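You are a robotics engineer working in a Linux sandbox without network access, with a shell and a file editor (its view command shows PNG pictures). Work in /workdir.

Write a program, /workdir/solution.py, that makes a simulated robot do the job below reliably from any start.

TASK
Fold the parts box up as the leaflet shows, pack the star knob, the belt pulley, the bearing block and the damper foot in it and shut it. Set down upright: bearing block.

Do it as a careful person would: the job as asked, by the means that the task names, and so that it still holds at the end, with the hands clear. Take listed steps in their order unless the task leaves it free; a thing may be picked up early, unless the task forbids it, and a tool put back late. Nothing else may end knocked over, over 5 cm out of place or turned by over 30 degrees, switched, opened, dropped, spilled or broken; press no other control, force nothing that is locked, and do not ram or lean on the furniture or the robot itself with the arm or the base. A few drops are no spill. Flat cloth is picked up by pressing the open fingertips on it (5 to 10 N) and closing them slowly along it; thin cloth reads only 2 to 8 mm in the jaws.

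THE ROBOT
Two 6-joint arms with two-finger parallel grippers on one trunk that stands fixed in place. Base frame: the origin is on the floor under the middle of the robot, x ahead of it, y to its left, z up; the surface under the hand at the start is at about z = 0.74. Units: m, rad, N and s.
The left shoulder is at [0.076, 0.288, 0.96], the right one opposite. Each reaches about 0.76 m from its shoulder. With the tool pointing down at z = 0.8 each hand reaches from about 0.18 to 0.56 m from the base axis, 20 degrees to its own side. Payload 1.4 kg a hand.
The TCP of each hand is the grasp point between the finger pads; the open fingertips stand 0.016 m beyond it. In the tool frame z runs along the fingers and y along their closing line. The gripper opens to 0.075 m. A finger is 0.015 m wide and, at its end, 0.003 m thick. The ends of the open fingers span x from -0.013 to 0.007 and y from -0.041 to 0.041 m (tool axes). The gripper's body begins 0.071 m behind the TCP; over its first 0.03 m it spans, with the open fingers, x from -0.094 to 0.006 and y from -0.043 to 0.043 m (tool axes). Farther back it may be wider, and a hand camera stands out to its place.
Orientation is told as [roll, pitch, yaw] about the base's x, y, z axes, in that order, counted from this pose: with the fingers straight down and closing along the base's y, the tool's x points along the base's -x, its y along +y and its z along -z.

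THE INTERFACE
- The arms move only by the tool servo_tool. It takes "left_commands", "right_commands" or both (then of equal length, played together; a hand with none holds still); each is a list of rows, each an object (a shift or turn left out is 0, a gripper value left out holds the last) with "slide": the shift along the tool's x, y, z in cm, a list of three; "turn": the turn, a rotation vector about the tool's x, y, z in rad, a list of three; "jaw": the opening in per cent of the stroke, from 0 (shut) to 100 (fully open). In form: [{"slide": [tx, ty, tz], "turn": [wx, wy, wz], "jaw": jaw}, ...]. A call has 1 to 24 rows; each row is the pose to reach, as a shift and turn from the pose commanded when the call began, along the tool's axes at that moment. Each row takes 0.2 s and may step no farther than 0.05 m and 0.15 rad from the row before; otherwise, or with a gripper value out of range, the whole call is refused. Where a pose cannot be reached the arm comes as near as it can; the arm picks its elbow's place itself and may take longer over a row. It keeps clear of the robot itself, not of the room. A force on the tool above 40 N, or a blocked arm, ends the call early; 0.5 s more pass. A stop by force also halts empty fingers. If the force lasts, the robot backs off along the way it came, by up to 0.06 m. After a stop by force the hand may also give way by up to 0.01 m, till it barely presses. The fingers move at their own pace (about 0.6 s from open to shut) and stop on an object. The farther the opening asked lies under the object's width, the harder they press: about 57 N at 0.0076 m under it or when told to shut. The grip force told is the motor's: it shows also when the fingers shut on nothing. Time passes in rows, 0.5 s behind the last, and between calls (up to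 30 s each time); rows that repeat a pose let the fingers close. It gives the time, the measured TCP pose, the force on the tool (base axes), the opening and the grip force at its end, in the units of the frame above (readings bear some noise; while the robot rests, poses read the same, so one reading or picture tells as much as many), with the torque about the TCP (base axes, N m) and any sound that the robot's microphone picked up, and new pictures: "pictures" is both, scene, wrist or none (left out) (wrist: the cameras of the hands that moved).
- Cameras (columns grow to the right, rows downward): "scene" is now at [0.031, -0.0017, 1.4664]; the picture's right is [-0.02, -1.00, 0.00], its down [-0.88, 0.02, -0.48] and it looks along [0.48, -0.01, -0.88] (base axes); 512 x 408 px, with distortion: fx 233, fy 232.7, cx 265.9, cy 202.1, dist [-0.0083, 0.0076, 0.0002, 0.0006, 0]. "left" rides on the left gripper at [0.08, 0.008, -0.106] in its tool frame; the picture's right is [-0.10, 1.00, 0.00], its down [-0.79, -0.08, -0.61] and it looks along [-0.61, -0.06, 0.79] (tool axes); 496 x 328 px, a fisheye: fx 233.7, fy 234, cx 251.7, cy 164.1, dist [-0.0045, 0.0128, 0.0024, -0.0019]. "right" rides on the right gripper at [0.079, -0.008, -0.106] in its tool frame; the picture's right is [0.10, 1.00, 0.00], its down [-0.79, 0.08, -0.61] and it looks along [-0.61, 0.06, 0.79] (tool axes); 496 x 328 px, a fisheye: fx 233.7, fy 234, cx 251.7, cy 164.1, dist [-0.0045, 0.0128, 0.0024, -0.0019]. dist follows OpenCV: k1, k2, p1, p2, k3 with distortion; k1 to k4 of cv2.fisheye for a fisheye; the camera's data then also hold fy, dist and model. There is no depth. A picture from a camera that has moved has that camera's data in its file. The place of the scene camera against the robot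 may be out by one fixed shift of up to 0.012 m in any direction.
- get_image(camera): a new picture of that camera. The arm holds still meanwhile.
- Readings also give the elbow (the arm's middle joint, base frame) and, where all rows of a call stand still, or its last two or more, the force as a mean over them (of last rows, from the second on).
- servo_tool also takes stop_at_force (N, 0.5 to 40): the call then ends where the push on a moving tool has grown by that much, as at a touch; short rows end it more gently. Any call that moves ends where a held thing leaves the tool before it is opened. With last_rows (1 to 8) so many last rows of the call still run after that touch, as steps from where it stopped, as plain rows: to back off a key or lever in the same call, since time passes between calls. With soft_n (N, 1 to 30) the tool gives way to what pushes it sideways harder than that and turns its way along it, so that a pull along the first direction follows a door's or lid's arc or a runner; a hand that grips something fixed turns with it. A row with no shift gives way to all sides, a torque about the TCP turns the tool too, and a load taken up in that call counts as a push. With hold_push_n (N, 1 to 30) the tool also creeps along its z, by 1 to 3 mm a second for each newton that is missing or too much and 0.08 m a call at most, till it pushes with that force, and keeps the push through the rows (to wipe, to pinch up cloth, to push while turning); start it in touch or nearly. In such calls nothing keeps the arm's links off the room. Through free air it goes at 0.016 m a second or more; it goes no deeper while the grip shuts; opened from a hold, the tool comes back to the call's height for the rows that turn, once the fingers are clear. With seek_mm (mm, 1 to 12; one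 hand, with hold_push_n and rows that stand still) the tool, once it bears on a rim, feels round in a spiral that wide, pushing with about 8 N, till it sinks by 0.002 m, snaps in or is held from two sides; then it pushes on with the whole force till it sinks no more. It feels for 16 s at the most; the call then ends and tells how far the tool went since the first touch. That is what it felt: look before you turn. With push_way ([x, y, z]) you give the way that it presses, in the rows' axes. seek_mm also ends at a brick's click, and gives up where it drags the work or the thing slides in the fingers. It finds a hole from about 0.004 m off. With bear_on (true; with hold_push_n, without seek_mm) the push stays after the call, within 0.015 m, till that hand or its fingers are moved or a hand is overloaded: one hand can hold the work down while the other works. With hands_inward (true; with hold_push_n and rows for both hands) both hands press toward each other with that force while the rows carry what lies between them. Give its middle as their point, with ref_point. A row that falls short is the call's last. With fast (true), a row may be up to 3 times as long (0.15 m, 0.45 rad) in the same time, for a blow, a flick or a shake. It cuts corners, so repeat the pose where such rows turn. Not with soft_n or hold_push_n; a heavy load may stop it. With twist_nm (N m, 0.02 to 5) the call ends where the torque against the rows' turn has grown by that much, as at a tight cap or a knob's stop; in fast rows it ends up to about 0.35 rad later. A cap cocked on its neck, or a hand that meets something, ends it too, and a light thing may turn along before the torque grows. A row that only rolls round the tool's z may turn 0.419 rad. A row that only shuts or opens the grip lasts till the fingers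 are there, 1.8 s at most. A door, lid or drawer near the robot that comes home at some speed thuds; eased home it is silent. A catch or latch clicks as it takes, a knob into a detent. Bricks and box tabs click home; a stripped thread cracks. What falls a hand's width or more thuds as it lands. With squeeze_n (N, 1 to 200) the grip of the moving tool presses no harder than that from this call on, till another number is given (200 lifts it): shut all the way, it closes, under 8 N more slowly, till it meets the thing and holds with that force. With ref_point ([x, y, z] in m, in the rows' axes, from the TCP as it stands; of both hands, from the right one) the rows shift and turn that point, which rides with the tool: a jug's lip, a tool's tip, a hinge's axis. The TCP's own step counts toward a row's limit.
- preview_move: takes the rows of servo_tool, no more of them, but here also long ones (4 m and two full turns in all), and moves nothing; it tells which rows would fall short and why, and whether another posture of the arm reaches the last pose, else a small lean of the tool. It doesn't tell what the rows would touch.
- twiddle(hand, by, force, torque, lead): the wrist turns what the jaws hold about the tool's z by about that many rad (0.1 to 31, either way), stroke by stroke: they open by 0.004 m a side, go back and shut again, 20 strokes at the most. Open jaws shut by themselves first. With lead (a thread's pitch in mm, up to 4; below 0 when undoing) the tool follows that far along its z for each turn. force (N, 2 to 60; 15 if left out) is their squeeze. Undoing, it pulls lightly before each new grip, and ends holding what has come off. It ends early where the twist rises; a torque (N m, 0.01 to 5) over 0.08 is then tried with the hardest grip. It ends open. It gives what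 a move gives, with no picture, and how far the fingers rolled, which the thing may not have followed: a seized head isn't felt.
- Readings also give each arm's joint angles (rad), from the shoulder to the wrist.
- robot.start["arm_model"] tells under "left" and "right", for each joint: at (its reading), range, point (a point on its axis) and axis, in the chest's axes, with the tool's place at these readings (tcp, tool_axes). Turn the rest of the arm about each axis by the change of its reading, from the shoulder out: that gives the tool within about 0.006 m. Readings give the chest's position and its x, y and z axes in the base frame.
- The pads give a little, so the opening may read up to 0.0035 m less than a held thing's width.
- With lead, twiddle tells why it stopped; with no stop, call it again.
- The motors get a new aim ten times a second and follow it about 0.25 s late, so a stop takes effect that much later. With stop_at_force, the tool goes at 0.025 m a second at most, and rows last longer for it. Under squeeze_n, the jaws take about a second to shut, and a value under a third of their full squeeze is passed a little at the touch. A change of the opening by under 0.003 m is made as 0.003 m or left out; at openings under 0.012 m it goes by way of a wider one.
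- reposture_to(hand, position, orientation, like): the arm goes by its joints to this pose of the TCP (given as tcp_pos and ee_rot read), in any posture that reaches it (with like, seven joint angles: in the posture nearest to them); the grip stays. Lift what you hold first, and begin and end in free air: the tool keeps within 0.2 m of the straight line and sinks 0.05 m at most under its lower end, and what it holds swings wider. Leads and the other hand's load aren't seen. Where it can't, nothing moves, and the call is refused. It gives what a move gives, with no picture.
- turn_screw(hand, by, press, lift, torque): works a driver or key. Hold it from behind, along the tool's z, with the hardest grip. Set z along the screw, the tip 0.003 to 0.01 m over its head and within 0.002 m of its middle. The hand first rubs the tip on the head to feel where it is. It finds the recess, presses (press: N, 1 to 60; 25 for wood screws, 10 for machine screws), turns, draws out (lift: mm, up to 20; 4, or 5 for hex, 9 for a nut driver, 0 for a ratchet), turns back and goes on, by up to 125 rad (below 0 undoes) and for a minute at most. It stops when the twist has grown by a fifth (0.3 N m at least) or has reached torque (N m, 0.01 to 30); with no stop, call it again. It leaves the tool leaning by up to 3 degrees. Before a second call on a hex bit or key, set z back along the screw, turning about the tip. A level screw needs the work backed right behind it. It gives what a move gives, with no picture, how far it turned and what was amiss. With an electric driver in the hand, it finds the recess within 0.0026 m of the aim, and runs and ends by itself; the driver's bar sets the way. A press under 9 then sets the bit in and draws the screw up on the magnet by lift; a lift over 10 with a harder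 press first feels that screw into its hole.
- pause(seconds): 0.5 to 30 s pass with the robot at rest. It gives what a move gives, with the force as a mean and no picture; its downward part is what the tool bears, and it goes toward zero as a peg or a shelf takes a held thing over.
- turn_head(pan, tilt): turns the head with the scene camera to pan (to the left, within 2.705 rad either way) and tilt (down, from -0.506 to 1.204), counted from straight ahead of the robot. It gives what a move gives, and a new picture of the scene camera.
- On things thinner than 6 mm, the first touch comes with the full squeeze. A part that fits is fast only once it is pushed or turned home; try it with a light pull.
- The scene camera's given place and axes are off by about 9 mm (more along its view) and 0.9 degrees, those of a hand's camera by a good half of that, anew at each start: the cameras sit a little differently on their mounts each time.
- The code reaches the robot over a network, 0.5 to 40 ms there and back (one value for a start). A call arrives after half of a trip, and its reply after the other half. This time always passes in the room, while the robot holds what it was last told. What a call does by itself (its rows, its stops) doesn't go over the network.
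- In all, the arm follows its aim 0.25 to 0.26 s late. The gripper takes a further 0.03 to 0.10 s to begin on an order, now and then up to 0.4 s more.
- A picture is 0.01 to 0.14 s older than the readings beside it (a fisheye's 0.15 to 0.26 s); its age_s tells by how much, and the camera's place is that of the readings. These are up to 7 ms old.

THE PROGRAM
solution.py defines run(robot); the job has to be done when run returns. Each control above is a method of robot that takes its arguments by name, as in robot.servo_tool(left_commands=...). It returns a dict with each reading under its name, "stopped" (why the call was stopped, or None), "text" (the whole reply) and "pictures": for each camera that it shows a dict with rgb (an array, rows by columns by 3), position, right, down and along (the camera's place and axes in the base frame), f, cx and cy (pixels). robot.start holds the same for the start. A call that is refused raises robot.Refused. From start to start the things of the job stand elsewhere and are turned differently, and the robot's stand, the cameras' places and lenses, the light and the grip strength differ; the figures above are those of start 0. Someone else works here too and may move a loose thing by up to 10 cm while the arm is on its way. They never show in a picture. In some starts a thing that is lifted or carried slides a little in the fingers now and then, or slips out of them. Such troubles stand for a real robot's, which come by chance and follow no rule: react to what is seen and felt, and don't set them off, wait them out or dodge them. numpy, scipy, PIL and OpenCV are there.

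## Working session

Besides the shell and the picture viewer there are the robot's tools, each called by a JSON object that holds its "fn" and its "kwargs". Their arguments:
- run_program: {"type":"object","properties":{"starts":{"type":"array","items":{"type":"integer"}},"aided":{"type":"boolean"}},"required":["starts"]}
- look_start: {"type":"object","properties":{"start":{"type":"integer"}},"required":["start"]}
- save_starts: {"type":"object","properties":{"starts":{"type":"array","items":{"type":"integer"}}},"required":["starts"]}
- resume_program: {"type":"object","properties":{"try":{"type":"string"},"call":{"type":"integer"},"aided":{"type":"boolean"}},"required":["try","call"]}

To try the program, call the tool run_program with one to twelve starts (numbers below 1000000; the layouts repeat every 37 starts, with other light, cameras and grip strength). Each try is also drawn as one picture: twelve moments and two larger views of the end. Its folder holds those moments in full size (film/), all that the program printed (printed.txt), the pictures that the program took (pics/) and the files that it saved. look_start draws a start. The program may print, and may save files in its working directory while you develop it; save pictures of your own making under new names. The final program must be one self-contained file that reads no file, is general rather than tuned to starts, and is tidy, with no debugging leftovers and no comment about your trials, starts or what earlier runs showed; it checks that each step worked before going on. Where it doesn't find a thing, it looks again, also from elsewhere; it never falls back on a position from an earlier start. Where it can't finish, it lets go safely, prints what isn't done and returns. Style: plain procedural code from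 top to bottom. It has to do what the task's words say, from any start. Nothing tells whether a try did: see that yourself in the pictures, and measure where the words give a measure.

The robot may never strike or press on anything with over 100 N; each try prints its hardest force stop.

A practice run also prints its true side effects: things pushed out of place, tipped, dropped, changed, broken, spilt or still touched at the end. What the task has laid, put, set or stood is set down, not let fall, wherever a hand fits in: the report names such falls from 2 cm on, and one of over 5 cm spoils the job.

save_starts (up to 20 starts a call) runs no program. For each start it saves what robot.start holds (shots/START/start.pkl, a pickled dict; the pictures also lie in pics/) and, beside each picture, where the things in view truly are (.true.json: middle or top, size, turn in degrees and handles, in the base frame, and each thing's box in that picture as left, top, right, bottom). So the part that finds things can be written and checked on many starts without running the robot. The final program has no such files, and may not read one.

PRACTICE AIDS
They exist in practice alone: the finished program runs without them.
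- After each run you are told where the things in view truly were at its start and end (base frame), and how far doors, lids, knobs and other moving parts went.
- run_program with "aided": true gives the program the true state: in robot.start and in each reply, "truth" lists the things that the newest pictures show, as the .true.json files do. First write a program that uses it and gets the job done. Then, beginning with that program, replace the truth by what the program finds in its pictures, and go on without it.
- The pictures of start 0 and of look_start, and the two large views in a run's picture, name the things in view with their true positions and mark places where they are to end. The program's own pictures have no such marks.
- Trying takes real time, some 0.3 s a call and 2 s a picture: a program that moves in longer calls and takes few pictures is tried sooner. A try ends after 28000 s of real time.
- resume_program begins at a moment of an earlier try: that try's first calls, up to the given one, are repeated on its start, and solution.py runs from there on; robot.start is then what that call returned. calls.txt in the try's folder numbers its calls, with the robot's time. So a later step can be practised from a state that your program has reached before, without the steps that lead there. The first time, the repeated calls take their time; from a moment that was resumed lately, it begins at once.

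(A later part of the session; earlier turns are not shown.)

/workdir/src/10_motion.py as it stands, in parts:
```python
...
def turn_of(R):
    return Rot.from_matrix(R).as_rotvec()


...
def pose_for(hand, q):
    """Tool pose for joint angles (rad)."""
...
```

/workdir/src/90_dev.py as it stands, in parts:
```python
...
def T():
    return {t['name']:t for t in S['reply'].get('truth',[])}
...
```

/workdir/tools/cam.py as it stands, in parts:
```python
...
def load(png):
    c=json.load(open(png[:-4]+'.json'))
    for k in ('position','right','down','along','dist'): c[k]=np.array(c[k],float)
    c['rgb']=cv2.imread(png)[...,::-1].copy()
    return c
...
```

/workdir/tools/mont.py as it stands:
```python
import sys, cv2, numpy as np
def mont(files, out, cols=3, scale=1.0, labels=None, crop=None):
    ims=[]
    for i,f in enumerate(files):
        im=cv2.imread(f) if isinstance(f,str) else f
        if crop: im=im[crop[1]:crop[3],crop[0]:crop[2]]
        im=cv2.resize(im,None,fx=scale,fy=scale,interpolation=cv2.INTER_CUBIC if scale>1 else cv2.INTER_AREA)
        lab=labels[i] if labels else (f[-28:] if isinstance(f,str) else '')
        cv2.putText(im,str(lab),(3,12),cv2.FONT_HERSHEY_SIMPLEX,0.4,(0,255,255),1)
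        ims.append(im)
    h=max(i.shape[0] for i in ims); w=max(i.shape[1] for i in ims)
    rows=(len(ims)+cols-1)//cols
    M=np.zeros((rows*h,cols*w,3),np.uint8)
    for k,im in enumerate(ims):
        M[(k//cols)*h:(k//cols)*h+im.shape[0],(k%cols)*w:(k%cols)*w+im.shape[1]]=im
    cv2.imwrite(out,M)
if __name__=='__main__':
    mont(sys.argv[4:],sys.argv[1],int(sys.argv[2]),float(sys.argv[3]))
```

```bash
cd /workdir && ls && ls src exp tools runs && cat src/10_motion.py
```

```text
exp
pics
runs
shots
solution.py
src
start0
tools
v
exp:
e1.py
e2.py
e3.py
e4.py

runs:
002_start1
004_start0
005_start0
006_start3
007_start27
008_start27
009_start27
010_start12
010_start27
010_start32
011_start27
012_start27

src:
10_motion.py
20_vision.py
30_calib.py
90_dev.py

tools:
al0.py
b.sh
cam.py
kin.py
lib.py
mont.py
show.py
t1.py
t2.py
t3.py
t4.py
truth.py
import numpy as np
import cv2
from scipy.ndimage import gaussian_filter1d
from scipy.optimize import least_squares
from scipy.spatial.transform import Rotation as Rot

SIDE = {'left': 1, 'right': -1}
OTHER = {'left': 'right', 'right': 'left'}
TABLE = 740.0
DOWN = np.diag([-1.0, 1.0, -1.0])
LIMITS = np.array([[-2.583, 3.019], [-1.535, 2.059], [0.035, 3.054], [-1.535, 1.535], [0.035, 3.106], [-2.059, 2.059]])
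S = {}


class Trouble(Exception):
    """A step could not be brought about."""


# ---------------------------------------------------------------- geometry

def vec(*a):
    return np.array(a, float)


def norm(v):
    return np.linalg.norm(v, axis=-1)


def unit(v):
    return np.asarray(v, float) / norm(v)[..., None]


def sin(a):
    return np.sin(np.radians(a))


def cos(a):
    return np.cos(np.radians(a))


def wrap(a):
    return (a + 180) % 360 - 180


def rx(a):
    return np.array([[1, 0, 0], [0, cos(a), -sin(a)], [0, sin(a), cos(a)]])


def ry(a):
    return np.array([[cos(a), 0, sin(a)], [0, 1, 0], [-sin(a), 0, cos(a)]])


def rz(a):
    return np.array([[cos(a), -sin(a), 0], [sin(a), cos(a), 0], [0, 0, 1]])


def turn(v):
    return cv2.Rodrigues(np.asarray(v, float))[0]


def turn_of(R):
    return Rot.from_matrix(R).as_rotvec()


# ---------------------------------------------------------------- arms

def pose_for(hand, q):
    """Tool pose for joint angles (rad)."""
    s, d = SIDE[hand], np.degrees(q)
    base, pitch = rz(-s * d[0]), d[1] + d[2] + d[3]
    wrist = vec(20, 0, 0) + ry(d[1]) @ vec(0, 0, 264) + ry(d[1] + d[2]) @ vec(-60, 0, 245) + ry(pitch) @ vec(0, 0, 74)
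    R = base @ ry(pitch) @ rx(s * (90 - d[4])) @ rz(-s * d[5])
    return vec(60, 300 * s, 960) + base @ wrist + R @ vec(44, 0, 166.3), R


def joints_for(hand, p, R):
    """Joint angles for a tool pose, and their least distance from a limit (below 0: out of reach)."""
    s = SIDE[hand]
    w = p - R @ vec(44, 0, 166.3) - vec(60, 300 * s, 960)
    az = np.arctan2(w[1], w[0])
    L = rz(-np.degrees(az)) @ R
    z = L[:, 2]
    ph = np.arctan2(z[0], z[2]) % (2 * np.pi)
    a, b = np.hypot(w[0], w[1]) - 20 - 74 * np.sin(ph), w[2] - 74 * np.cos(ph)
    l1, l2, d = 264, np.hypot(245, 60), np.hypot(a, b)
    e = np.arccos(np.clip((d * d - l1 * l1 - l2 * l2) / (2 * l1 * l2), -1, 1))
    q2 = np.arctan2(a, b) - np.arctan2(l2 * np.sin(e), l1 + l2 * np.cos(e))
    q3 = e + np.arctan2(60, 245)
    x0 = vec(np.cos(ph), 0, -np.sin(ph))
    q = vec(-s * az, q2, q3, ph - q2 - q3, np.arccos(np.clip(-s * z[1], -1, 1)), s * np.arctan2(L[:, 1] @ x0, L[:, 0] @ x0))
    return q, min((q - LIMITS[:, 0]).min(), (LIMITS[:, 1] - q).min(), (l1 + l2 - d) / 100)


def true_pose(hand, q, cal):
    """Where the tool really is when the motors read q; cal holds joint offsets and a shift of the arm's foot."""
    p, R = pose_for(hand, q + np.radians(cal[:6]))
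    return p + cal[6:9], R


def motor_pose(hand, p, R):
    """The pose to command so that the tool really gets to p, R."""
    cal = S['cal'][hand]
    q = joints_for(hand, p - cal[6:9], R)[0]
    return pose_for(hand, q - np.radians(cal[:6]))


def margin(hand, p, R):
    cal = S['cal'][hand]
    q, m = joints_for(hand, p - cal[6:9], R)
    q = q - np.radians(cal[:6])
    return min((q - LIMITS[:, 0]).min(), (LIMITS[:, 1] - q).min(), m + 0.05)


def call(name, **args):
    reply = getattr(S['robot'], name)(**args)
    if 'left_tcp_pos' in reply:
        S['read'] = reply
    S['reply'] = reply
    return reply


def read_pose(hand):
    r = S['read']
    return vec(*r[hand + '_tcp_pos']) * 1000, Rot.from_euler('xyz', r[hand + '_ee_rot']).as_matrix() @ DOWN


def from_motor(hand, p, R):
    return true_pose(hand, joints_for(hand, p, R)[0], S['cal'][hand])


def where(hand):
    return from_motor(hand, *read_pose(hand))


def aim(hand):
    return from_motor(hand, *S['sent'][hand])


def gap(hand):
    return S['read'][hand + '_finger_gap'] * 1000


def force(hand):
    return vec(*S['read'][hand + '_wrist_force'])


def begin(robot):
    S.clear()
    S.update(robot=robot, reply=robot.start, read=robot.start, sent={}, jaw={}, cal={}, views=[], tips={}, touches=[])
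    for hand in SIDE:
        S['sent'][hand], S['jaw'][hand], S['cal'][hand], S['tips'][hand] = read_pose(hand), gap(hand), np.zeros(15), []


def jump(hand, p, R):
    """Go through free air to a pose, by the joints."""
    p, R = motor_pose(hand, p, R)
    call('reposture_to', hand=hand, position=(p / 1000).tolist(), orientation=Rot.from_matrix(R @ DOWN).as_euler('xyz').tolist())
    S['sent'][hand] = p, R


def move(left=None, right=None, step=30, **options):
    """Play lists of (position, rotation, opening) poses, None meaning unchanged; pose i of both lists is reached together."""
    ways = {h: w for h, w in (('left', left), ('right', right)) if w}
    rows = {h: [] for h in ways}
    last = {h: (*aim(h), S['jaw'][h]) for h in ways}
    for i in range(max(len(w) for w in ways.values())):
        goal = {h: [old if new is None else new for new, old in zip(w[min(i, len(w) - 1)], last[h])] for h, w in ways.items()}
        n = max(max(norm(goal[h][0] - last[h][0]) / step, norm(turn_of(last[h][1].T @ goal[h][1])) / 0.13) for h in ways)
        n = max(1, int(np.ceil(n - 1e-3)))
        for h in ways:
            (p0, R0, j0), (p1, R1, j1) = last[h], goal[h]
            w = turn_of(R0.T @ R1)
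            rows[h] += [(*motor_pose(h, p0 + (p1 - p0) * t, R0 @ turn(w * t)), j0 + (j1 - j0) * t) for t in np.arange(1, n + 1) / n]
        last = goal
    for first in range(0, len(next(iter(rows.values()))), 24):
        args = dict(options)
        for h in ways:
            p0, R0 = S['sent'][h]
            part = rows[h][first:first + 24]
            args[h + '_commands'] = [{'slide': (R0.T @ (p - p0) / 10).tolist(), 'turn': turn_of(R0.T @ R).tolist(),
                                      'jaw': float(np.clip(j / 0.75, 0, 100))} for p, R, j in part]
        reply = call('servo_tool', **args)
        for h in ways:
            p, R, S['jaw'][h] = rows[h][first:first + 24][-1]
            S['sent'][h] = read_pose(h) if reply['stopped'] else (p, R)
        if reply['stopped']:
            return False
    return True


def go(hand, *way, **options):
    return move(**{hand: list(way)}, **options)


STAY = (None, None, None)
```

```bash
cd /workdir && cat src/20_vision.py src/30_calib.py src/90_dev.py
```

```text
# ---------------------------------------------------------------- the box
# Box frame: origin on the table under the middle of the floor, X to the box's right, Y toward the lid.

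def make_panels():
    """name: (parent, point on the hinge, way the panel runs from it, outline starting and ending at the hinge)."""
    panels = {
        'floor': (None, (0, 0), (0, 1), [(-86.5, -71.6), (86.5, -71.6), (86.5, 71.6), (-86.5, 71.6)]),
        'front': ('floor', (0, -71.6), (0, -1), [(-86.8, -71.6), (-86.8, -114.7), (86.8, -114.7), (86.8, -71.6)]),
        'rim': ('front', (0, -114.7), (0, -1), [(-83, -114.7), (-83, -121.5), (83, -121.5), (83, -114.7)]),
        'inner': ('rim', (0, -121.5), (0, -1), [(-83, -121.5), (-82, -162), (-66, -162), (-64, -165), (-32, -165), (-30, -162),
                                                (30, -162), (32, -165), (64, -165), (66, -162), (82, -162), (83, -121.5)]),
        'back': ('floor', (0, 71.6), (0, 1), [(86.5, 71.6), (86.5, 114.8), (-86.5, 114.8), (-86.5, 71.6)]),
        'lid': ('back', (0, 114.8), (0, 1), [(81.7, 114.8), (81.7, 247.1), (-81.7, 247.1), (-81.7, 114.8)]),
        'flap': ('lid', (0, 247.1), (0, 1), [(77, 247.1), (65.5, 282), (-65.5, 282), (-77, 247.1)]),
    }
    right = {
        'side': ('floor', (86.5, 0), (1, 0), [(86.5, -68.2), (129.5, -68.2), (129.5, 68.2), (86.5, 68.2)]),
        'front ear': ('side', (108, -68.2), (0, -1), [(90.3, -68.2), (90.3, -123.5), (118, -123.5), (127.5, -104), (127.5, -68.2)]),
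        'back ear': ('side', (108, 68.2), (0, 1), [(127.5, 68.2), (127.5, 100), (118, 118), (90.3, 118), (90.3, 68.2)]),
        'wing': ('lid', (81.7, 180), (1, 0), [(81.7, 122), (94, 127), (106, 141), (116.5, 160), (116.5, 226), (81.7, 241)]),
    }
    for word, s in (('right ', 1), ('left ', -1)):
        for name, (parent, at, way, outline) in right.items():
            panels[word + name] = (word + parent if parent == 'side' else parent, (s * at[0], at[1]), (s * way[0], way[1]),
                                   [(s * x, y) for x, y in outline][::s])
    return panels


PANELS = make_panels()
UP = vec(0, 0, 1)


def frames(folds):
    """Per panel the turn and shift that take points of the flat blank to their folded place."""
    out = {}
    for name, (parent, at, way, _) in PANELS.items():
        R, t = out.get(parent, (np.eye(3), np.zeros(3)))
        own, pivot = turn(np.cross(vec(*way, 0), UP) * np.radians(folds.get(name, 0))), vec(*at, 1.5)
        out[name] = R @ own, t + R @ (pivot - own @ pivot)
    return out


def make_marks():
    """Short pieces of the dark lines on the blank: (panel, kind, middle, direction, half length)."""
    lines = []
    for name, (parent, at, way, outline) in PANELS.items():
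        hinges = [(vec(*p[1]), vec(*p[2])) for p in PANELS.values() if p[0] == name]
        if parent:
            a, b = vec(*outline[0], 3), vec(*outline[-1], 3)
            if name not in ('rim', 'inner'):
                lines.append((name, 'crease', a + unit(b - a) * 6, b - unit(b - a) * 6))
            for a, b in zip(np.array(outline[:-1]), np.array(outline[1:])):
                if norm(b - a) > 12 and not any(abs((a - h) @ w) + abs((b - h) @ w) < 0.1 for h, w in hinges):
                    lines.append((name, 'edge', vec(*a, 1.5), vec(*b, 1.5)))
    for s in (1, -1):
        lines.append(('floor', 'slot', vec(33 * s, -64.6, 2.2), vec(64 * s, -64.6, 2.2)))
    marks = []
    for name, kind, a, b in lines:
        n = max(1, round(norm(b - a) / 16))
        marks += [(name, kind, a + (b - a) * (i + 0.5) / n, unit(b - a), norm(b - a) / n / 2) for i in range(n)]
    return [np.array(column) for column in zip(*marks)]


MARKS = make_marks()


def hidden(points, eye, placed):
    """Which points lie behind some panel, seen from the eye."""
    out = np.zeros(len(points), bool)
    for name, (R, t) in placed.items():
        a, e = (points - t) @ R, (eye - t) @ R
        outline = np.array(PANELS[name][3], float)
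        way = unit(np.roll(outline, -1, 0) - outline)
        if name == 'inner':
            outline, way = outline[[0, 1, 10, 11]], unit(outline[[1, 10, 11, 0]] - outline[[0, 1, 10, 11]])
        for face in (0.0, 3.0):
            share = (face - a[:, 2]) / (e[2] - a[:, 2] + 1e-9)
            hit = (a + (e - a) * share[:, None])[:, None, :2] - outline
            within = (way[:, 0] * hit[..., 1] - way[:, 1] * hit[..., 0] > -1).all(1)
            out |= within & (share * norm(e - a) > 5) & (share < 1)
    return out


def visible_marks(folds, eye, skip=()):
    """The marks to be expected from the eye: their numbers, middles and directions."""
    placed = frames(folds)
    names, kinds, middle, way, _ = MARKS
    R, t = np.array([placed[n][0] for n in names]), np.array([placed[n][1] for n in names])
    m, d, up = np.einsum('nij,nj->ni', R, middle) + t, np.einsum('nij,nj->ni', R, way), R[:, :, 2]
    look = unit(eye - m)
    flat = np.array([abs(folds.get(n, 0)) < 12 for n in names])
    good = np.where(kinds == 'edge', (np.cross(d, up) * look).sum(1) > 0.22, flat & ((up * look).sum(1) > 0.3))
    good &= ~hidden(m, eye, placed) & ~np.isin(names, list(skip)) & (abs((d * look).sum(1)) < 0.93)
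    return np.nonzero(good)[0], m[good], d[good]


# ---------------------------------------------------------------- cameras

def camera_of(pic):
    return pic['position'] * 1000, np.stack([pic['right'], pic['down'], pic['along']], 1)


def project(pic, cam, points):
    q = (points - cam[0]) @ cam[1]
    x, y, z, k = q[..., 0], q[..., 1], q[..., 2], pic['dist']
    if pic['model'] == 'fisheye':
        r = np.hypot(x, y) + 1e-9
        t = np.arctan2(r, z)
        t2 = np.minimum(t * t, 2.5)
        d = t * (1 + t2 * (k[0] + t2 * (k[1] + t2 * (k[2] + t2 * k[3])))) / r
        a, b = x * d, y * d
    else:
        x, y = x / np.maximum(z, 1), y / np.maximum(z, 1)
        r2 = np.minimum(x * x + y * y, 4)
        d = 1 + r2 * (k[0] + r2 * (k[1] + r2 * k[4]))
        a = x * d + 2 * k[2] * x * y + k[3] * (r2 + 2 * x * x)
        b = y * d + k[2] * (r2 + 2 * y * y) + 2 * k[3] * x * y
    return np.stack([pic['f'] * a + pic['cx'], pic['fy'] * b + pic['cy']], -1)


def sample(image, uv, how=cv2.INTER_LINEAR):
    flat = uv.reshape(uv.shape[0], -1, 2).astype(np.float32)
    return cv2.remap(image, flat[..., 0], flat[..., 1], how).reshape(uv.shape[:-1] + image.shape[2:])


def prepare(pic):
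    """Add the log brightness and a mask of what may be card or table (not gripper, robot or lens rim)."""
    if 'light' not in pic:
        rgb = pic['rgb'].astype(np.float32)
        soft = cv2.GaussianBlur(rgb, (0, 0), 0.8)
        level = np.percentile(soft[..., 0], 75)
        warm = (soft[..., 0] - soft[..., 2] > 0.16 * soft[..., 0]) & (soft[..., 0] > 0.3 * level)
        warm = cv2.morphologyEx(warm.astype(np.uint8), cv2.MORPH_CLOSE, cv2.getStructuringElement(cv2.MORPH_ELLIPSE, (9, 9)))
        pic['light'] = np.log(np.maximum(rgb.mean(2), 0.25 * level))
        pic['free'] = cv2.erode(warm, np.ones((3, 3), np.uint8), borderValue=0)
    return pic


def find_marks(pic, cam, folds, reach, skip=()):
    """Search across each expected mark, up to reach mm, for a dark line. Gives numbers, picture points and normals."""
    ids, m, d = visible_marks(folds, cam[0], skip)
    centre = project(pic, cam, m)
    inside = sample(pic['free'], centre[None], cv2.INTER_NEAREST)[0] > 0 if len(ids) else np.zeros(0, bool)
    ids, m, d, centre = ids[inside], m[inside], d[inside], centre[inside]
    if not len(ids):
        return ids, centre, centre, 0
    along = project(pic, cam, m[:, None] + d[:, None] * (MARKS[4][ids, None] * np.linspace(-0.9, 0.9, 11))[..., None])
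    normal = unit((along[:, -1] - along[:, 0])[:, ::-1] * [-1, 1])
    pixel = np.clip(pic['f'] / norm(m - cam[0]), 0.55, 2.0)
    steps = np.arange(-2 * reach - 12, 2 * reach + 13) / 2
    uv = along[:, None] + steps[None, :, None, None] * (normal * pixel[:, None])[:, None, None]
    profile = sample(pic['light'], uv).mean(2)
    free = cv2.erode(sample(pic['free'], uv, cv2.INTER_NEAREST).min(2), np.ones((1, 13), np.uint8))
    ridge = gaussian_filter1d(profile, 3.0, axis=1, order=2, mode='nearest') * 9
    crease = (MARKS[1][ids] == 'crease')[:, None]
    slope = abs(gaussian_filter1d(profile, 3.0, axis=1, order=1, mode='nearest')) * 3
    worth = np.where(crease, np.minimum(ridge, 0.07 - ridge), ridge - 0.012) - 0.4 * slope
    peak = (ridge > np.roll(ridge, 1, 1)) & (ridge >= np.roll(ridge, -1, 1)) & (free > 0) & (abs(steps) <= reach)
    worth = np.where(peak, worth * np.exp(-0.5 * (steps / reach) ** 2), 0)
    i, j = np.arange(len(ids)), np.clip(worth.argmax(1), 1, len(steps) - 2)
    a, b, c = ridge[i, j - 1], ridge[i, j], ridge[i, j + 1]
    offset = steps[j] + 0.25 * (a - c) / np.minimum(a - 2 * b + c, -1e-9)
    good = worth[i, j] > 0.004
    return ids[good], (centre + normal * (offset * pixel)[:, None])[good], normal[good], len(ids)


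def mark_places(folds, ids):
    placed, out = frames(folds), np.zeros((len(ids), 3))
    for name in set(MARKS[0][ids]):
        own = MARKS[0][ids] == name
        out[own] = MARKS[2][ids[own]] @ placed[name][0].T + placed[name][1]
    return out


def top_view_ridges(pic, cam, xs, ys):
    """The picture laid onto the card's plane: second derivatives of the brightness (xx, xy, yy) and where they are valid."""
    X, Y = np.meshgrid(xs, ys)
    uv = project(pic, cam, np.stack([X, Y, 0 * X + 2.5], -1))
    light = cv2.GaussianBlur(sample(pic['light'], uv), (0, 0), 1.0)
    free = cv2.erode(sample(pic['free'], uv, cv2.INTER_NEAREST), np.ones((5, 5), np.uint8))
    return [cv2.Sobel(light, cv2.CV_32F, i, 2 - i) * free / 4 for i in (2, 1, 0)], free


def shift_search(pic, cam, folds, spread):
    """A camera place, within spread mm and a few degrees of cam, from which the flat marks lie on dark lines."""
    ids, m, d = visible_marks(folds, cam[0])
    low = m[:, 2] < 4
    ids, m, d = ids[low], m[low], d[low]
    n, best = int(spread / 2), (-1, cam)
    xs, ys = np.arange(-140 - 2 * n, 141 + 2 * n, 2.0), np.arange(-170 - 2 * n, 291 + 2 * n, 2.0)
    templates = np.zeros((2, 231, 141), np.float32)
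    for mid, way, half in zip(m, d, MARKS[4][ids]):
        if abs(way[:2]).max() > 0.99:
            a, b = [tuple(np.round((mid[:2] + way[:2] * half * s + [140, 170]) / 2).astype(int)) for s in (1, -1)]
            cv2.line(templates[int(abs(way[0]) > 0.5)], a, b, 1, 1)
    templates = [cv2.GaussianBlur(t, (0, 0), 1.2) for t in templates]
    for yaw in np.arange(-4, 5) * spread / 25:
        for scale in 1 + np.arange(-2, 3) * spread / 1500:
            tried = rz(yaw) @ cam[0] * [1, 1, scale], rz(yaw) @ cam[1]
            (xx, _, yy), _ = top_view_ridges(pic, tried, xs, ys)
            ridges = cv2.blur(xx, (1, 7)), cv2.blur(yy, (7, 1))
            score = sum(cv2.matchTemplate(np.clip(r, -0.004, 0.016), t, cv2.TM_CCORR) for r, t in zip(ridges, templates))
            row, column = np.unravel_index(score.argmax(), score.shape)
            if score.max() > best[0]:
                best = score.max(), (tried[0] - vec(column - n, row - n, 0) * 2, tried[1])
    return best[1]


def fit_view(pic, cam, folds, reach, slack, loose=(), skip=()):
    """Fit the camera's place in the box frame, and the loose folds, to the dark lines in a picture.

    slack is how far (mm, degrees) cam may be off. Gives a dict with the camera, the folds and how well they are known.
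    """
    prepare(pic)
    pivot = cam[0] + cam[1][:, 2] * 150
    scale = vec(*[slack[0]] * 3, *[slack[1]] * 3, *[10] * len(loose))

    def unpack(x):
        R = turn(np.radians(x[3:6]))
        return (pivot + R @ (cam[0] - pivot) + x[:3], R @ cam[1]), {**folds, **{n: folds.get(n, 0) + a for n, a in zip(loose, x[6:])}}

    x = np.zeros(len(scale))
    for far in [r for r in (12, 10, 8, 6, 5, 4, 3, 3, 2) if r <= reach]:
        ids, uv, normal, expected = find_marks(pic, *unpack(x), far, skip)
        if len(ids) < 6:
            return {'cam': cam, 'folds': folds, 'count': 0, 'share': 0, 'seen': {}}
        noise = max(1, far / 3) * np.hypot(0.25, 0.35 * pic['f'] / norm(mark_places(folds, ids) - cam[0]))
        fixed = mark_places(folds, ids)

        def misses(x):
            c, f = unpack(x)
            return ((project(pic, c, mark_places(f, ids) if loose else fixed) - uv) * normal).sum(1) / noise

        for _ in range(4):
            e = misses(x)
            J = np.stack([(misses(x + step) - e) / 0.01 for step in np.eye(len(x)) * 0.01], 1)
            w = 1 / (1 + e * e / 2)
            info = J.T @ (J * w[:, None])
            x = x - np.linalg.solve(info + np.diag(scale ** -2), J.T @ (w * e) + x / scale ** 2)
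    agree = abs(misses(x)) < 2
    c, f = unpack(x)
    cov = np.linalg.inv(info + np.diag((scale * 10) ** -2))
    return {'cam': c, 'folds': f, 'pivot': pivot + x[:3], 'cov': cov[:6, :6], 'count': int(agree.sum()), 'share': agree.sum() / expected,
            'seen': {n: int((MARKS[0][ids[agree]] == n).sum()) for n in PANELS}}


# ---------------------------------------------------------------- calibration
# Per arm: six joint offsets (degrees), the shift of its foot, and the shift and turn of its camera.

CAL_SPREAD = vec(1.0, 1.5, 1.5, 3, 2.5, 2.5, 3, 2, 1, 8, 4, 12, 0.4, 0.4, 0.4)


def box_frame(box):
    return vec(box[0], box[1], TABLE), rz(box[2])


def mounted(mount, cal):
    return mount[0] + cal[9:12], turn(np.radians(cal[12:15])) @ mount[1]


def expected_camera(view, cal, box):
    """The place of a hand's camera in the box frame."""
    (p, R), (m, M), (c, B) = true_pose(view['hand'], view['q'], cal), mounted(view['mount'], cal), box_frame(box)
    return B.T @ (p + R @ m - c), B.T @ R @ M


def view_of(hand, pic):
    (p, R), (c, C) = read_pose(hand), camera_of(pic)
    return {'hand': hand, 'pic': pic, 'q': joints_for(hand, p, R)[0], 'mount': (R.T @ (c - p), R.T @ C), 'gap': gap(hand)}


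def tip_points(opening):
    return np.array([[TIP[0], s * (opening / 2 + TIP[1]), TIP[2]] for s in (-1, 1)])


TIP = (6.0, 2.6, 16.0)


def note_fingertips(view):
    """Find the two open fingertips in a hand's picture; they tell where its camera sits."""
    pic, found = view['pic'], []
    for u, v in project(pic, view['mount'], tip_points(view['gap'])):
        x0, y0 = int(u) - 32, int(v) - 30
        patch = cv2.resize(pic['rgb'][y0:y0 + 70, x0:x0 + 64, 0].astype(np.float32), None, fx=4, fy=4, interpolation=cv2.INTER_CUBIC)
        dark, bright = np.percentile(patch, [2, 70])
        labels = cv2.connectedComponents((patch < (dark + bright) / 2).astype(np.uint8))[1]
        lowest = labels[-1][labels[-1] > 0]
        if bright < 2 * dark or not len(lowest):
            return
        rows, columns = np.nonzero(labels == np.bincount(lowest).argmax())
        end = (rows > rows.min() + 4) & (rows < rows.min() + 16)
        if rows.min() < 8 or not 20 < end.sum() < 350 or np.ptp(columns[end]) > 40:
            return
        found.append([x0 + (columns[end].mean() + 0.5) / 4 - 0.5, y0 + (rows.min() + 0.5) / 4 - 0.5])
    S['tips'][view['hand']].append((view, np.array(found)))


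def view_misses(view, cal, box):
    """How far a fitted camera lies from the expected one, in units of what it may."""
    (p, R), fit = expected_camera(view, cal, box), view['fit']
    D = R @ fit['cam'][1].T
    shift = p + D @ (fit['pivot'] - fit['cam'][0]) - fit['pivot']
    return view['weight'] @ np.r_[shift, np.degrees(cv2.Rodrigues(D)[0].ravel())]


def keep_view(view):
    """File a fitted view under the box's present place."""
    cov = view['fit']['cov'] + np.diag(vec(0.8, 0.8, 0.6, 0.25, 0.25, 0.25) ** 2)
    view['weight'], view['place'] = np.linalg.inv(np.linalg.cholesky(cov)), len(S['places']) - 1
    S['views'].append(view)


def calibrate():
    """Fit both arms' errors and the box's places to all views, fingertips and touches."""
    def unpack(x):
        return {'left': x[:15], 'right': x[15:30]}, x[30:].reshape(-1, 3)

    def terms():
        own = {'left': np.arange(15), 'right': np.arange(15, 30)}
        for view in S['views']:
            yield np.r_[own[view['hand']], 30 + 3 * view['place'] + np.arange(3)], lambda y, v=view: view_misses(v, y[:15], y[15:])
        for hand in SIDE:
            for view, uv in S['tips'][hand][-8:]:
                yield own[hand], lambda y, v=view, uv=uv: (project(v['pic'], mounted(v['mount'], y), tip_points(v['gap'])) - uv).ravel() / 1.2
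        for hand, q, corners, height in S['touches']:
            def low(y, hand=hand, q=q, corners=corners, height=height):
                p, R = true_pose(hand, q, y)
                return vec((p[2] + (corners @ R[2]).min() - height) / 0.7)
            yield own[hand], low

    x = np.r_[S['cal']['left'], S['cal']['right'], np.ravel(S['places'])]
    centre = np.r_[np.zeros(30), x[30:]]
    spread = np.r_[CAL_SPREAD, CAL_SPREAD, [30, 30, 10] * len(S['places'])]
    for rounds in range(6):
        H, g = np.diag(spread ** -2.0), (x - centre) / spread ** 2
        for ids, misses in terms():
            e = misses(x[ids])
            J = np.stack([(misses(x[ids] + step) - e) / 0.01 for step in np.eye(len(ids)) * 0.01], 1)
            w = 1 / (1 + (e @ e) / len(e) / (4 if rounds > 1 else 100))
            H[np.ix_(ids, ids)] += w * J.T @ J
            g[ids] += w * J.T @ e
        change = np.linalg.solve(H, g)
        x = x - change
        if rounds > 1 and abs(change).max() < 0.1:
            break
    S['cal'], places = unpack(x)
    S['places'] = list(places)


# ---- dev only
import pickle
np.set_printoptions(precision=1, suppress=True, linewidth=170)
SHORT={'parts box '+k:v for k,v in {'right side':'RS','left side':'LS','right front ear':'RFE','left front ear':'LFE','right back ear':'RBE','left back ear':'LBE','front wall':'FW','wall top':'WT','inner wall':'IW','back wall':'BW','lid':'LID','lid flap':'FL','left lid wing':'LW','right lid wing':'RW'}.items()}
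def T():
    return {t['name']:t for t in S['reply'].get('truth',[])}
def tbox():
    b=T()['parts box']; a=np.radians(b['yaw'])
    ys=[(np.arctan2(t['axis'][1],t['axis'][0])-a+np.pi/4)%(np.pi/2)-np.pi/4 for n,t in T().items() if SHORT.get(n) in('RS','LS','FW','BW')]
    return vec(b['centre'][0]*1000,b['centre'][1]*1000,np.degrees(a+(np.mean(ys) if ys else 0)))+S.get('err',0)
def ts():
    t=T(); b=t.get('parts box')
    s=f"[{b['centre'][0]*1000:.0f} {b['centre'][1]*1000:.0f} {b['yaw']:.0f}"+(f" z{b['centre'][2]*1000:.0f} t{b['tilt']}" if b['tilt'] else '')+'] ' if b else ''
    return s+' '.join(f"{v}{t[k]['now']:.0f}" for k,v in SHORT.items() if k in t and abs(t[k]['now'])>0.4)
def hs(h):
    p,R=where(h); a,A=aim(h); B=rz(S['places'][-1][2])
    return f"{h[0]} e{B.T@(p-a)} F{np.round(B.T@force(h)).astype(int)} g{gap(h):.0f}"
def log(tag,*hands):
    snd=[f'{k}:{v}' for k,v in S['reply'].items() if 'sound' in k or 'hear' in k]
    print(tag,*[hs(h) for h in hands],ts(),*snd,'STOP:'+S['reply']['stopped'][:90] if S['reply'].get('stopped') else '')
REC=[]
def rec(cam,tag=''):
    r=S['reply']; p=r['pictures'][cam]
    REC.append(dict(cam=cam,tag=tag,pic={k:v for k,v in p.items() if k not in('light','free')},read={k:v for k,v in S['read'].items() if k not in('pictures','text','truth')},truth=T(),cal=dict(S['cal']),box=S['places'][-1].copy()))
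def dump():
    pickle.dump(REC,open('rec.pkl','wb'))
def dev_begin(robot,n):
    begin(robot)
    S['cal'],S['err']=pickle.load(open(f'/workdir/v/cal{n}.pkl','rb'))
    S['places']=[tbox()]
def P(pt,R,f=(0,0,16),jaw=None):
    c,B=box_frame(S['places'][-1]); R=B@R@DOWN
    return (c+B@vec(*pt)-R@vec(*f),R,jaw)
def tip(h,f=(0,0,16)):
    c,B=box_frame(S['places'][-1]); p,R=where(h)
    return B.T@(p+R@vec(*f)-c)
```

```bash
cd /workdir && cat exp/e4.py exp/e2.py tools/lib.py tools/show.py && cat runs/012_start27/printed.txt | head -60
```

```text
def run(robot):
    dev_begin(robot,27); D=[]; rng=np.random.default_rng(0)
    def g(h,*w,tag=0,**k):
        q0=joints_for(h,*read_pose(h))[0]
        ok=go(h,*w,**k); r=S['read']
        if ok: D.append((h,tag,q0,joints_for(h,*S['sent'][h])[0],joints_for(h,*read_pose(h))[0],np.r_[r[h+'_wrist_force'],r[h+'_wrist_torque']]))
    for h,x in (('left',-170),('right',165)):
        R=ry(15*np.sign(x))@rz(90)
        g(h,P((x,0,60),R,jaw=0))
        for i in range(30):
            g(h,P(vec(x,0,60)+rng.uniform(-25,25,3),R@turn(rng.uniform(-.2,.2,3))),STAY)
        g(h,P((x,0,30),R),P((x,0,-7),R))
        for i in range(25):
            g(h,P(vec(x,0,-9)+rng.uniform(-1,1,3)*[8,8,2],R@turn(rng.uniform(-.02,.02,3))),STAY,tag=1)
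        g(h,P((x,0,60),R))
    pickle.dump(D,open('d.pkl','wb'))
def run(robot):
    dev_begin(robot,27)
    RL=ry(-15)@rz(90)
    go('left',P((-45,0,60),RL,jaw=0),P((-45,0,0),RL),step=20); log('hold','left'); print(tip('left'))
    R=ry(20)@rz(90); f=(0,-15,16)
    go('right',P((142,0,60),R,f,30),P((142,0,12),R,f))
    go('right',P((142,0,-10),R,f),step=4,stop_at_force=5); log('touch','right')
    z0=tip('right',f)[2]; print('z0',z0)
    for x,z in [(132,-1),(128,-1),(125,-1),(124,3),(123,6),(122,10),(118,18),(110,25),(100,28),(90,30),(86,32),(130,40)]:
        go('right',P((x,0,z0+z),R,f),step=4,pictures='wrist'); log((x,z),'right')
    def push(a,r=33):
        return P((86.5+r*cos(a)+1.5*sin(a),0,z0+1+r*sin(a)-1.5*cos(a)),ry(max(0,20-(a-70)) if a>70 else 20)@rz(90),f)
    for top in (100,115,130,150):
        go('right',push(30),*[push(a) for a in range(40,top+1,5)],step=10,pictures='wrist'); log(('push',top),'right')
        go('right',*[push(a) for a in range(top,29,-10)],step=10,pictures='wrist'); log('free','right')
        call('pause',seconds=5); call('get_image',camera='right'); log('wait')
import glob as _g, sys, pickle, time
sys.path.insert(0,'/workdir/tools')
for _f in sorted(_g.glob('/workdir/src/*.py')): exec(compile(open(_f).read(),_f,'exec'))
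from mont import mont
def tb(Tr):
    b=Tr['parts box']; a=np.radians(b['yaw'])
    ys=[(np.arctan2(t['axis'][1],t['axis'][0])-a+np.pi/4)%(np.pi/2)-np.pi/4 for n,t in Tr.items() if SHORT.get(n) in('RS','LS','FW','BW','WT','IW')]
    return vec(b['centre'][0]*1000,b['centre'][1]*1000,np.degrees(a+(np.mean(ys) if ys else 0)))
def draw(pic,cam,folds,k=2,col=(0,255,0),im=None):
    if im is None: im=cv2.resize(pic['rgb'][...,::-1],None,fx=k,fy=k,interpolation=cv2.INTER_CUBIC)
    ids,m,d=visible_marks(folds,cam[0])
    for mm,dd,h in zip(m,d,MARKS[4][ids]):
        a,b=(project(pic,cam,np.array([mm-dd*h*.4,mm+dd*h*.4]))+.5)*k-.5
        cv2.line(im,tuple((a*16).astype(int)),tuple((b*16).astype(int)),col,1,cv2.LINE_AA,4)
    return im
import sys,glob,os; sys.path.insert(0,'/workdir/tools')
from mont import *
# show.py run cam i,j,k [cols scale crop]
run=sorted(glob.glob(f'/workdir/runs/{sys.argv[1]}*'))[-1] if sys.argv[1]!='last' else max(glob.glob('/workdir/runs/*'),key=lambda d:int(os.path.basename(d).split('_')[0]))
fs=sorted(glob.glob(f'{run}/pics/*{sys.argv[2]}.png'),key=lambda f:int(os.path.basename(f).split('_')[0]))
print(run,len(fs))
if ':' in sys.argv[3]: fs=eval(f'fs[{sys.argv[3]}]')
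else: fs=[fs[int(i)] for i in sys.argv[3].split(',')]
cols=int(sys.argv[4]) if len(sys.argv)>4 else 3; sc=float(sys.argv[5]) if len(sys.argv)>5 else 1
crop=[int(v) for v in sys.argv[6].split(',')] if len(sys.argv)>6 else None
mont([cv2.imread(f) if 'scene' in f else cv2.imread(f)[::-1,::-1].copy() for f in fs],'/workdir/v/a.png',cols,sc,labels=[os.path.basename(f) for f in fs],crop=crop)
```

View /workdir/start0/pics/000_scene.png

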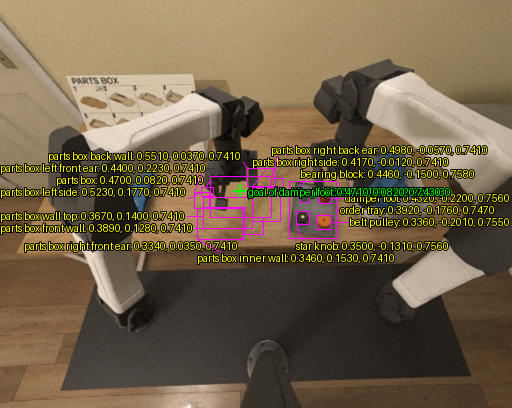

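```bash
cd /workdir && cat > tools/t5.py <<'E'
exec(open('/workdir/tools/lib.py').read())
np.set_printoptions(precision=2,suppress=True,linewidth=200)
D=pickle.load(open('runs/012_start27/d.pkl','rb'))
def jac(h,q):
    p,R=pose_for(h,q); J=[]
    for e in np.eye(6)*1e-5:
        p2,R2=pose_for(h,q+e); J.append(np.r_[(p2-p)/1000,turn_of(R2@R.T)]/1e-5)
    return np.array(J).T
import matplotlib; matplotlib.use('Agg'); import matplotlib.pyplot as plt
fig,ax=plt.subplots(4,6,figsize=(20,12))
for k,h in enumerate(('left','right')):
    d=[x for x in D if x[0]==h]
    tag=np.array([x[1] for x in d]); mv=np.degrees([x[3]-x[2] for x in d]); e=np.degrees([x[4]-x[3] for x in d]); tau=np.array([jac(h,x[4]).T@x[5] for x in d])
    for j in range(6):
        ax[2*k,j].scatter(mv[tag==0,j],e[tag==0,j]); ax[2*k,j].set_title(f'{h} j{j+1} err vs move')
        ax[2*k+1,j].scatter(e[:,j],tau[:,j],c=tag); ax[2*k+1,j].set_title('tau vs err')
        print(h,j,np.polyfit(np.radians(e[:,j]),tau[:,j],1))
plt.tight_layout(); plt.savefig('v/a.png',dpi=70)
E
python tools/t5.py
```

```text
Traceback (most recent call last):
  File "/workdir/tools/t5.py", line 9, in <module>
    import matplotlib; matplotlib.use('Agg'); import matplotlib.pyplot as plt
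    ^^^^^^^^^^^^^^^^^
ModuleNotFoundError: No module named 'matplotlib'
```

```bash
cd /workdir && cat > tools/plot.py <<'E'
import numpy as np, cv2
def panel(x,y,c=None,title='',w=260,h=200,line=False):
    im=np.full((h,w,3),255,np.uint8); x=np.asarray(x,float); y=np.asarray(y,float)
    x0,x1,y0,y1=x.min(),x.max()+1e-9,y.min(),y.max()+1e-9
    X=lambda v:int(10+(v-x0)/(x1-x0)*(w-20)); Y=lambda v:int(h-18-(v-y0)/(y1-y0)*(h-40))
    if x0<0<x1: cv2.line(im,(X(0),20),(X(0),h-15),(200,200,200))
    if y0<0<y1: cv2.line(im,(0,Y(0)),(w,Y(0)),(200,200,200))
    cols=[(200,0,0),(0,0,220),(0,150,0),(0,0,0),(200,0,200)]
    for i in range(len(x)):
        cv2.circle(im,(X(x[i]),Y(y[i])),2,cols[int(c[i])%5] if c is not None else cols[0],-1)
        if line and i: cv2.line(im,(X(x[i-1]),Y(y[i-1])),(X(x[i]),Y(y[i])),(150,150,150))
    cv2.putText(im,title,(4,12),0,.4,(0,0,0)); cv2.putText(im,f'x {x0:.2f}..{x1:.2f} y {y0:.2f}..{y1:.2f}',(4,h-4),0,.38,(0,0,0))
    cv2.rectangle(im,(0,0),(w-1,h-1),(0,0,0)); return im
def grid(rows,path='/workdir/v/a.png'):
    cv2.imwrite(path,np.vstack([np.hstack(r) for r in rows]))
E
cat > tools/t5.py <<'E'
exec(open('/workdir/tools/lib.py').read())
from plot import *
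np.set_printoptions(precision=2,suppress=True,linewidth=200)
D=pickle.load(open('runs/012_start27/d.pkl','rb'))
def jac(h,q):
    p,R=pose_for(h,q); J=[]
    for e in np.eye(6)*1e-5:
        p2,R2=pose_for(h,q+e); J.append(np.r_[(p2-p)/1000,turn_of(R2@R.T)]/1e-5)
    return np.array(J).T
rows=[]
for k,h in enumerate(('left','right')):
    d=[x for x in D if x[0]==h]
    tag=np.array([x[1] for x in d]); mv=np.degrees([x[3]-x[2] for x in d]); e=np.degrees([x[4]-x[3] for x in d]); tau=np.array([jac(h,x[4]).T@x[5] for x in d])
    rows.append([panel(mv[tag==0,j],e[tag==0,j],title=f'{h} j{j+1} err vs move') for j in range(6)])
    rows.append([panel(e[:,j],tau[:,j],tag,title='tau vs err') for j in range(6)])
    for j in range(6): print(h,j,np.polyfit(np.radians(e[:,j]),tau[:,j],1))
grid(rows)
E
python tools/t5.py
```

```text
left 0 [226.13  -0.57]
left 1 [315.58  -0.12]
left 2 [233.85  -0.53]
left 3 [16.64  0.01]
left 4 [12.92 -0.06]
left 5 [ 6.62 -0.01]
right 0 [271.29  -0.12]
right 1 [307.59   0.18]
right 2 [190.45  -1.  ]
right 3 [4.35 0.08]
right 4 [18.36 -0.03]
right 5 [5.39 0.02]
```

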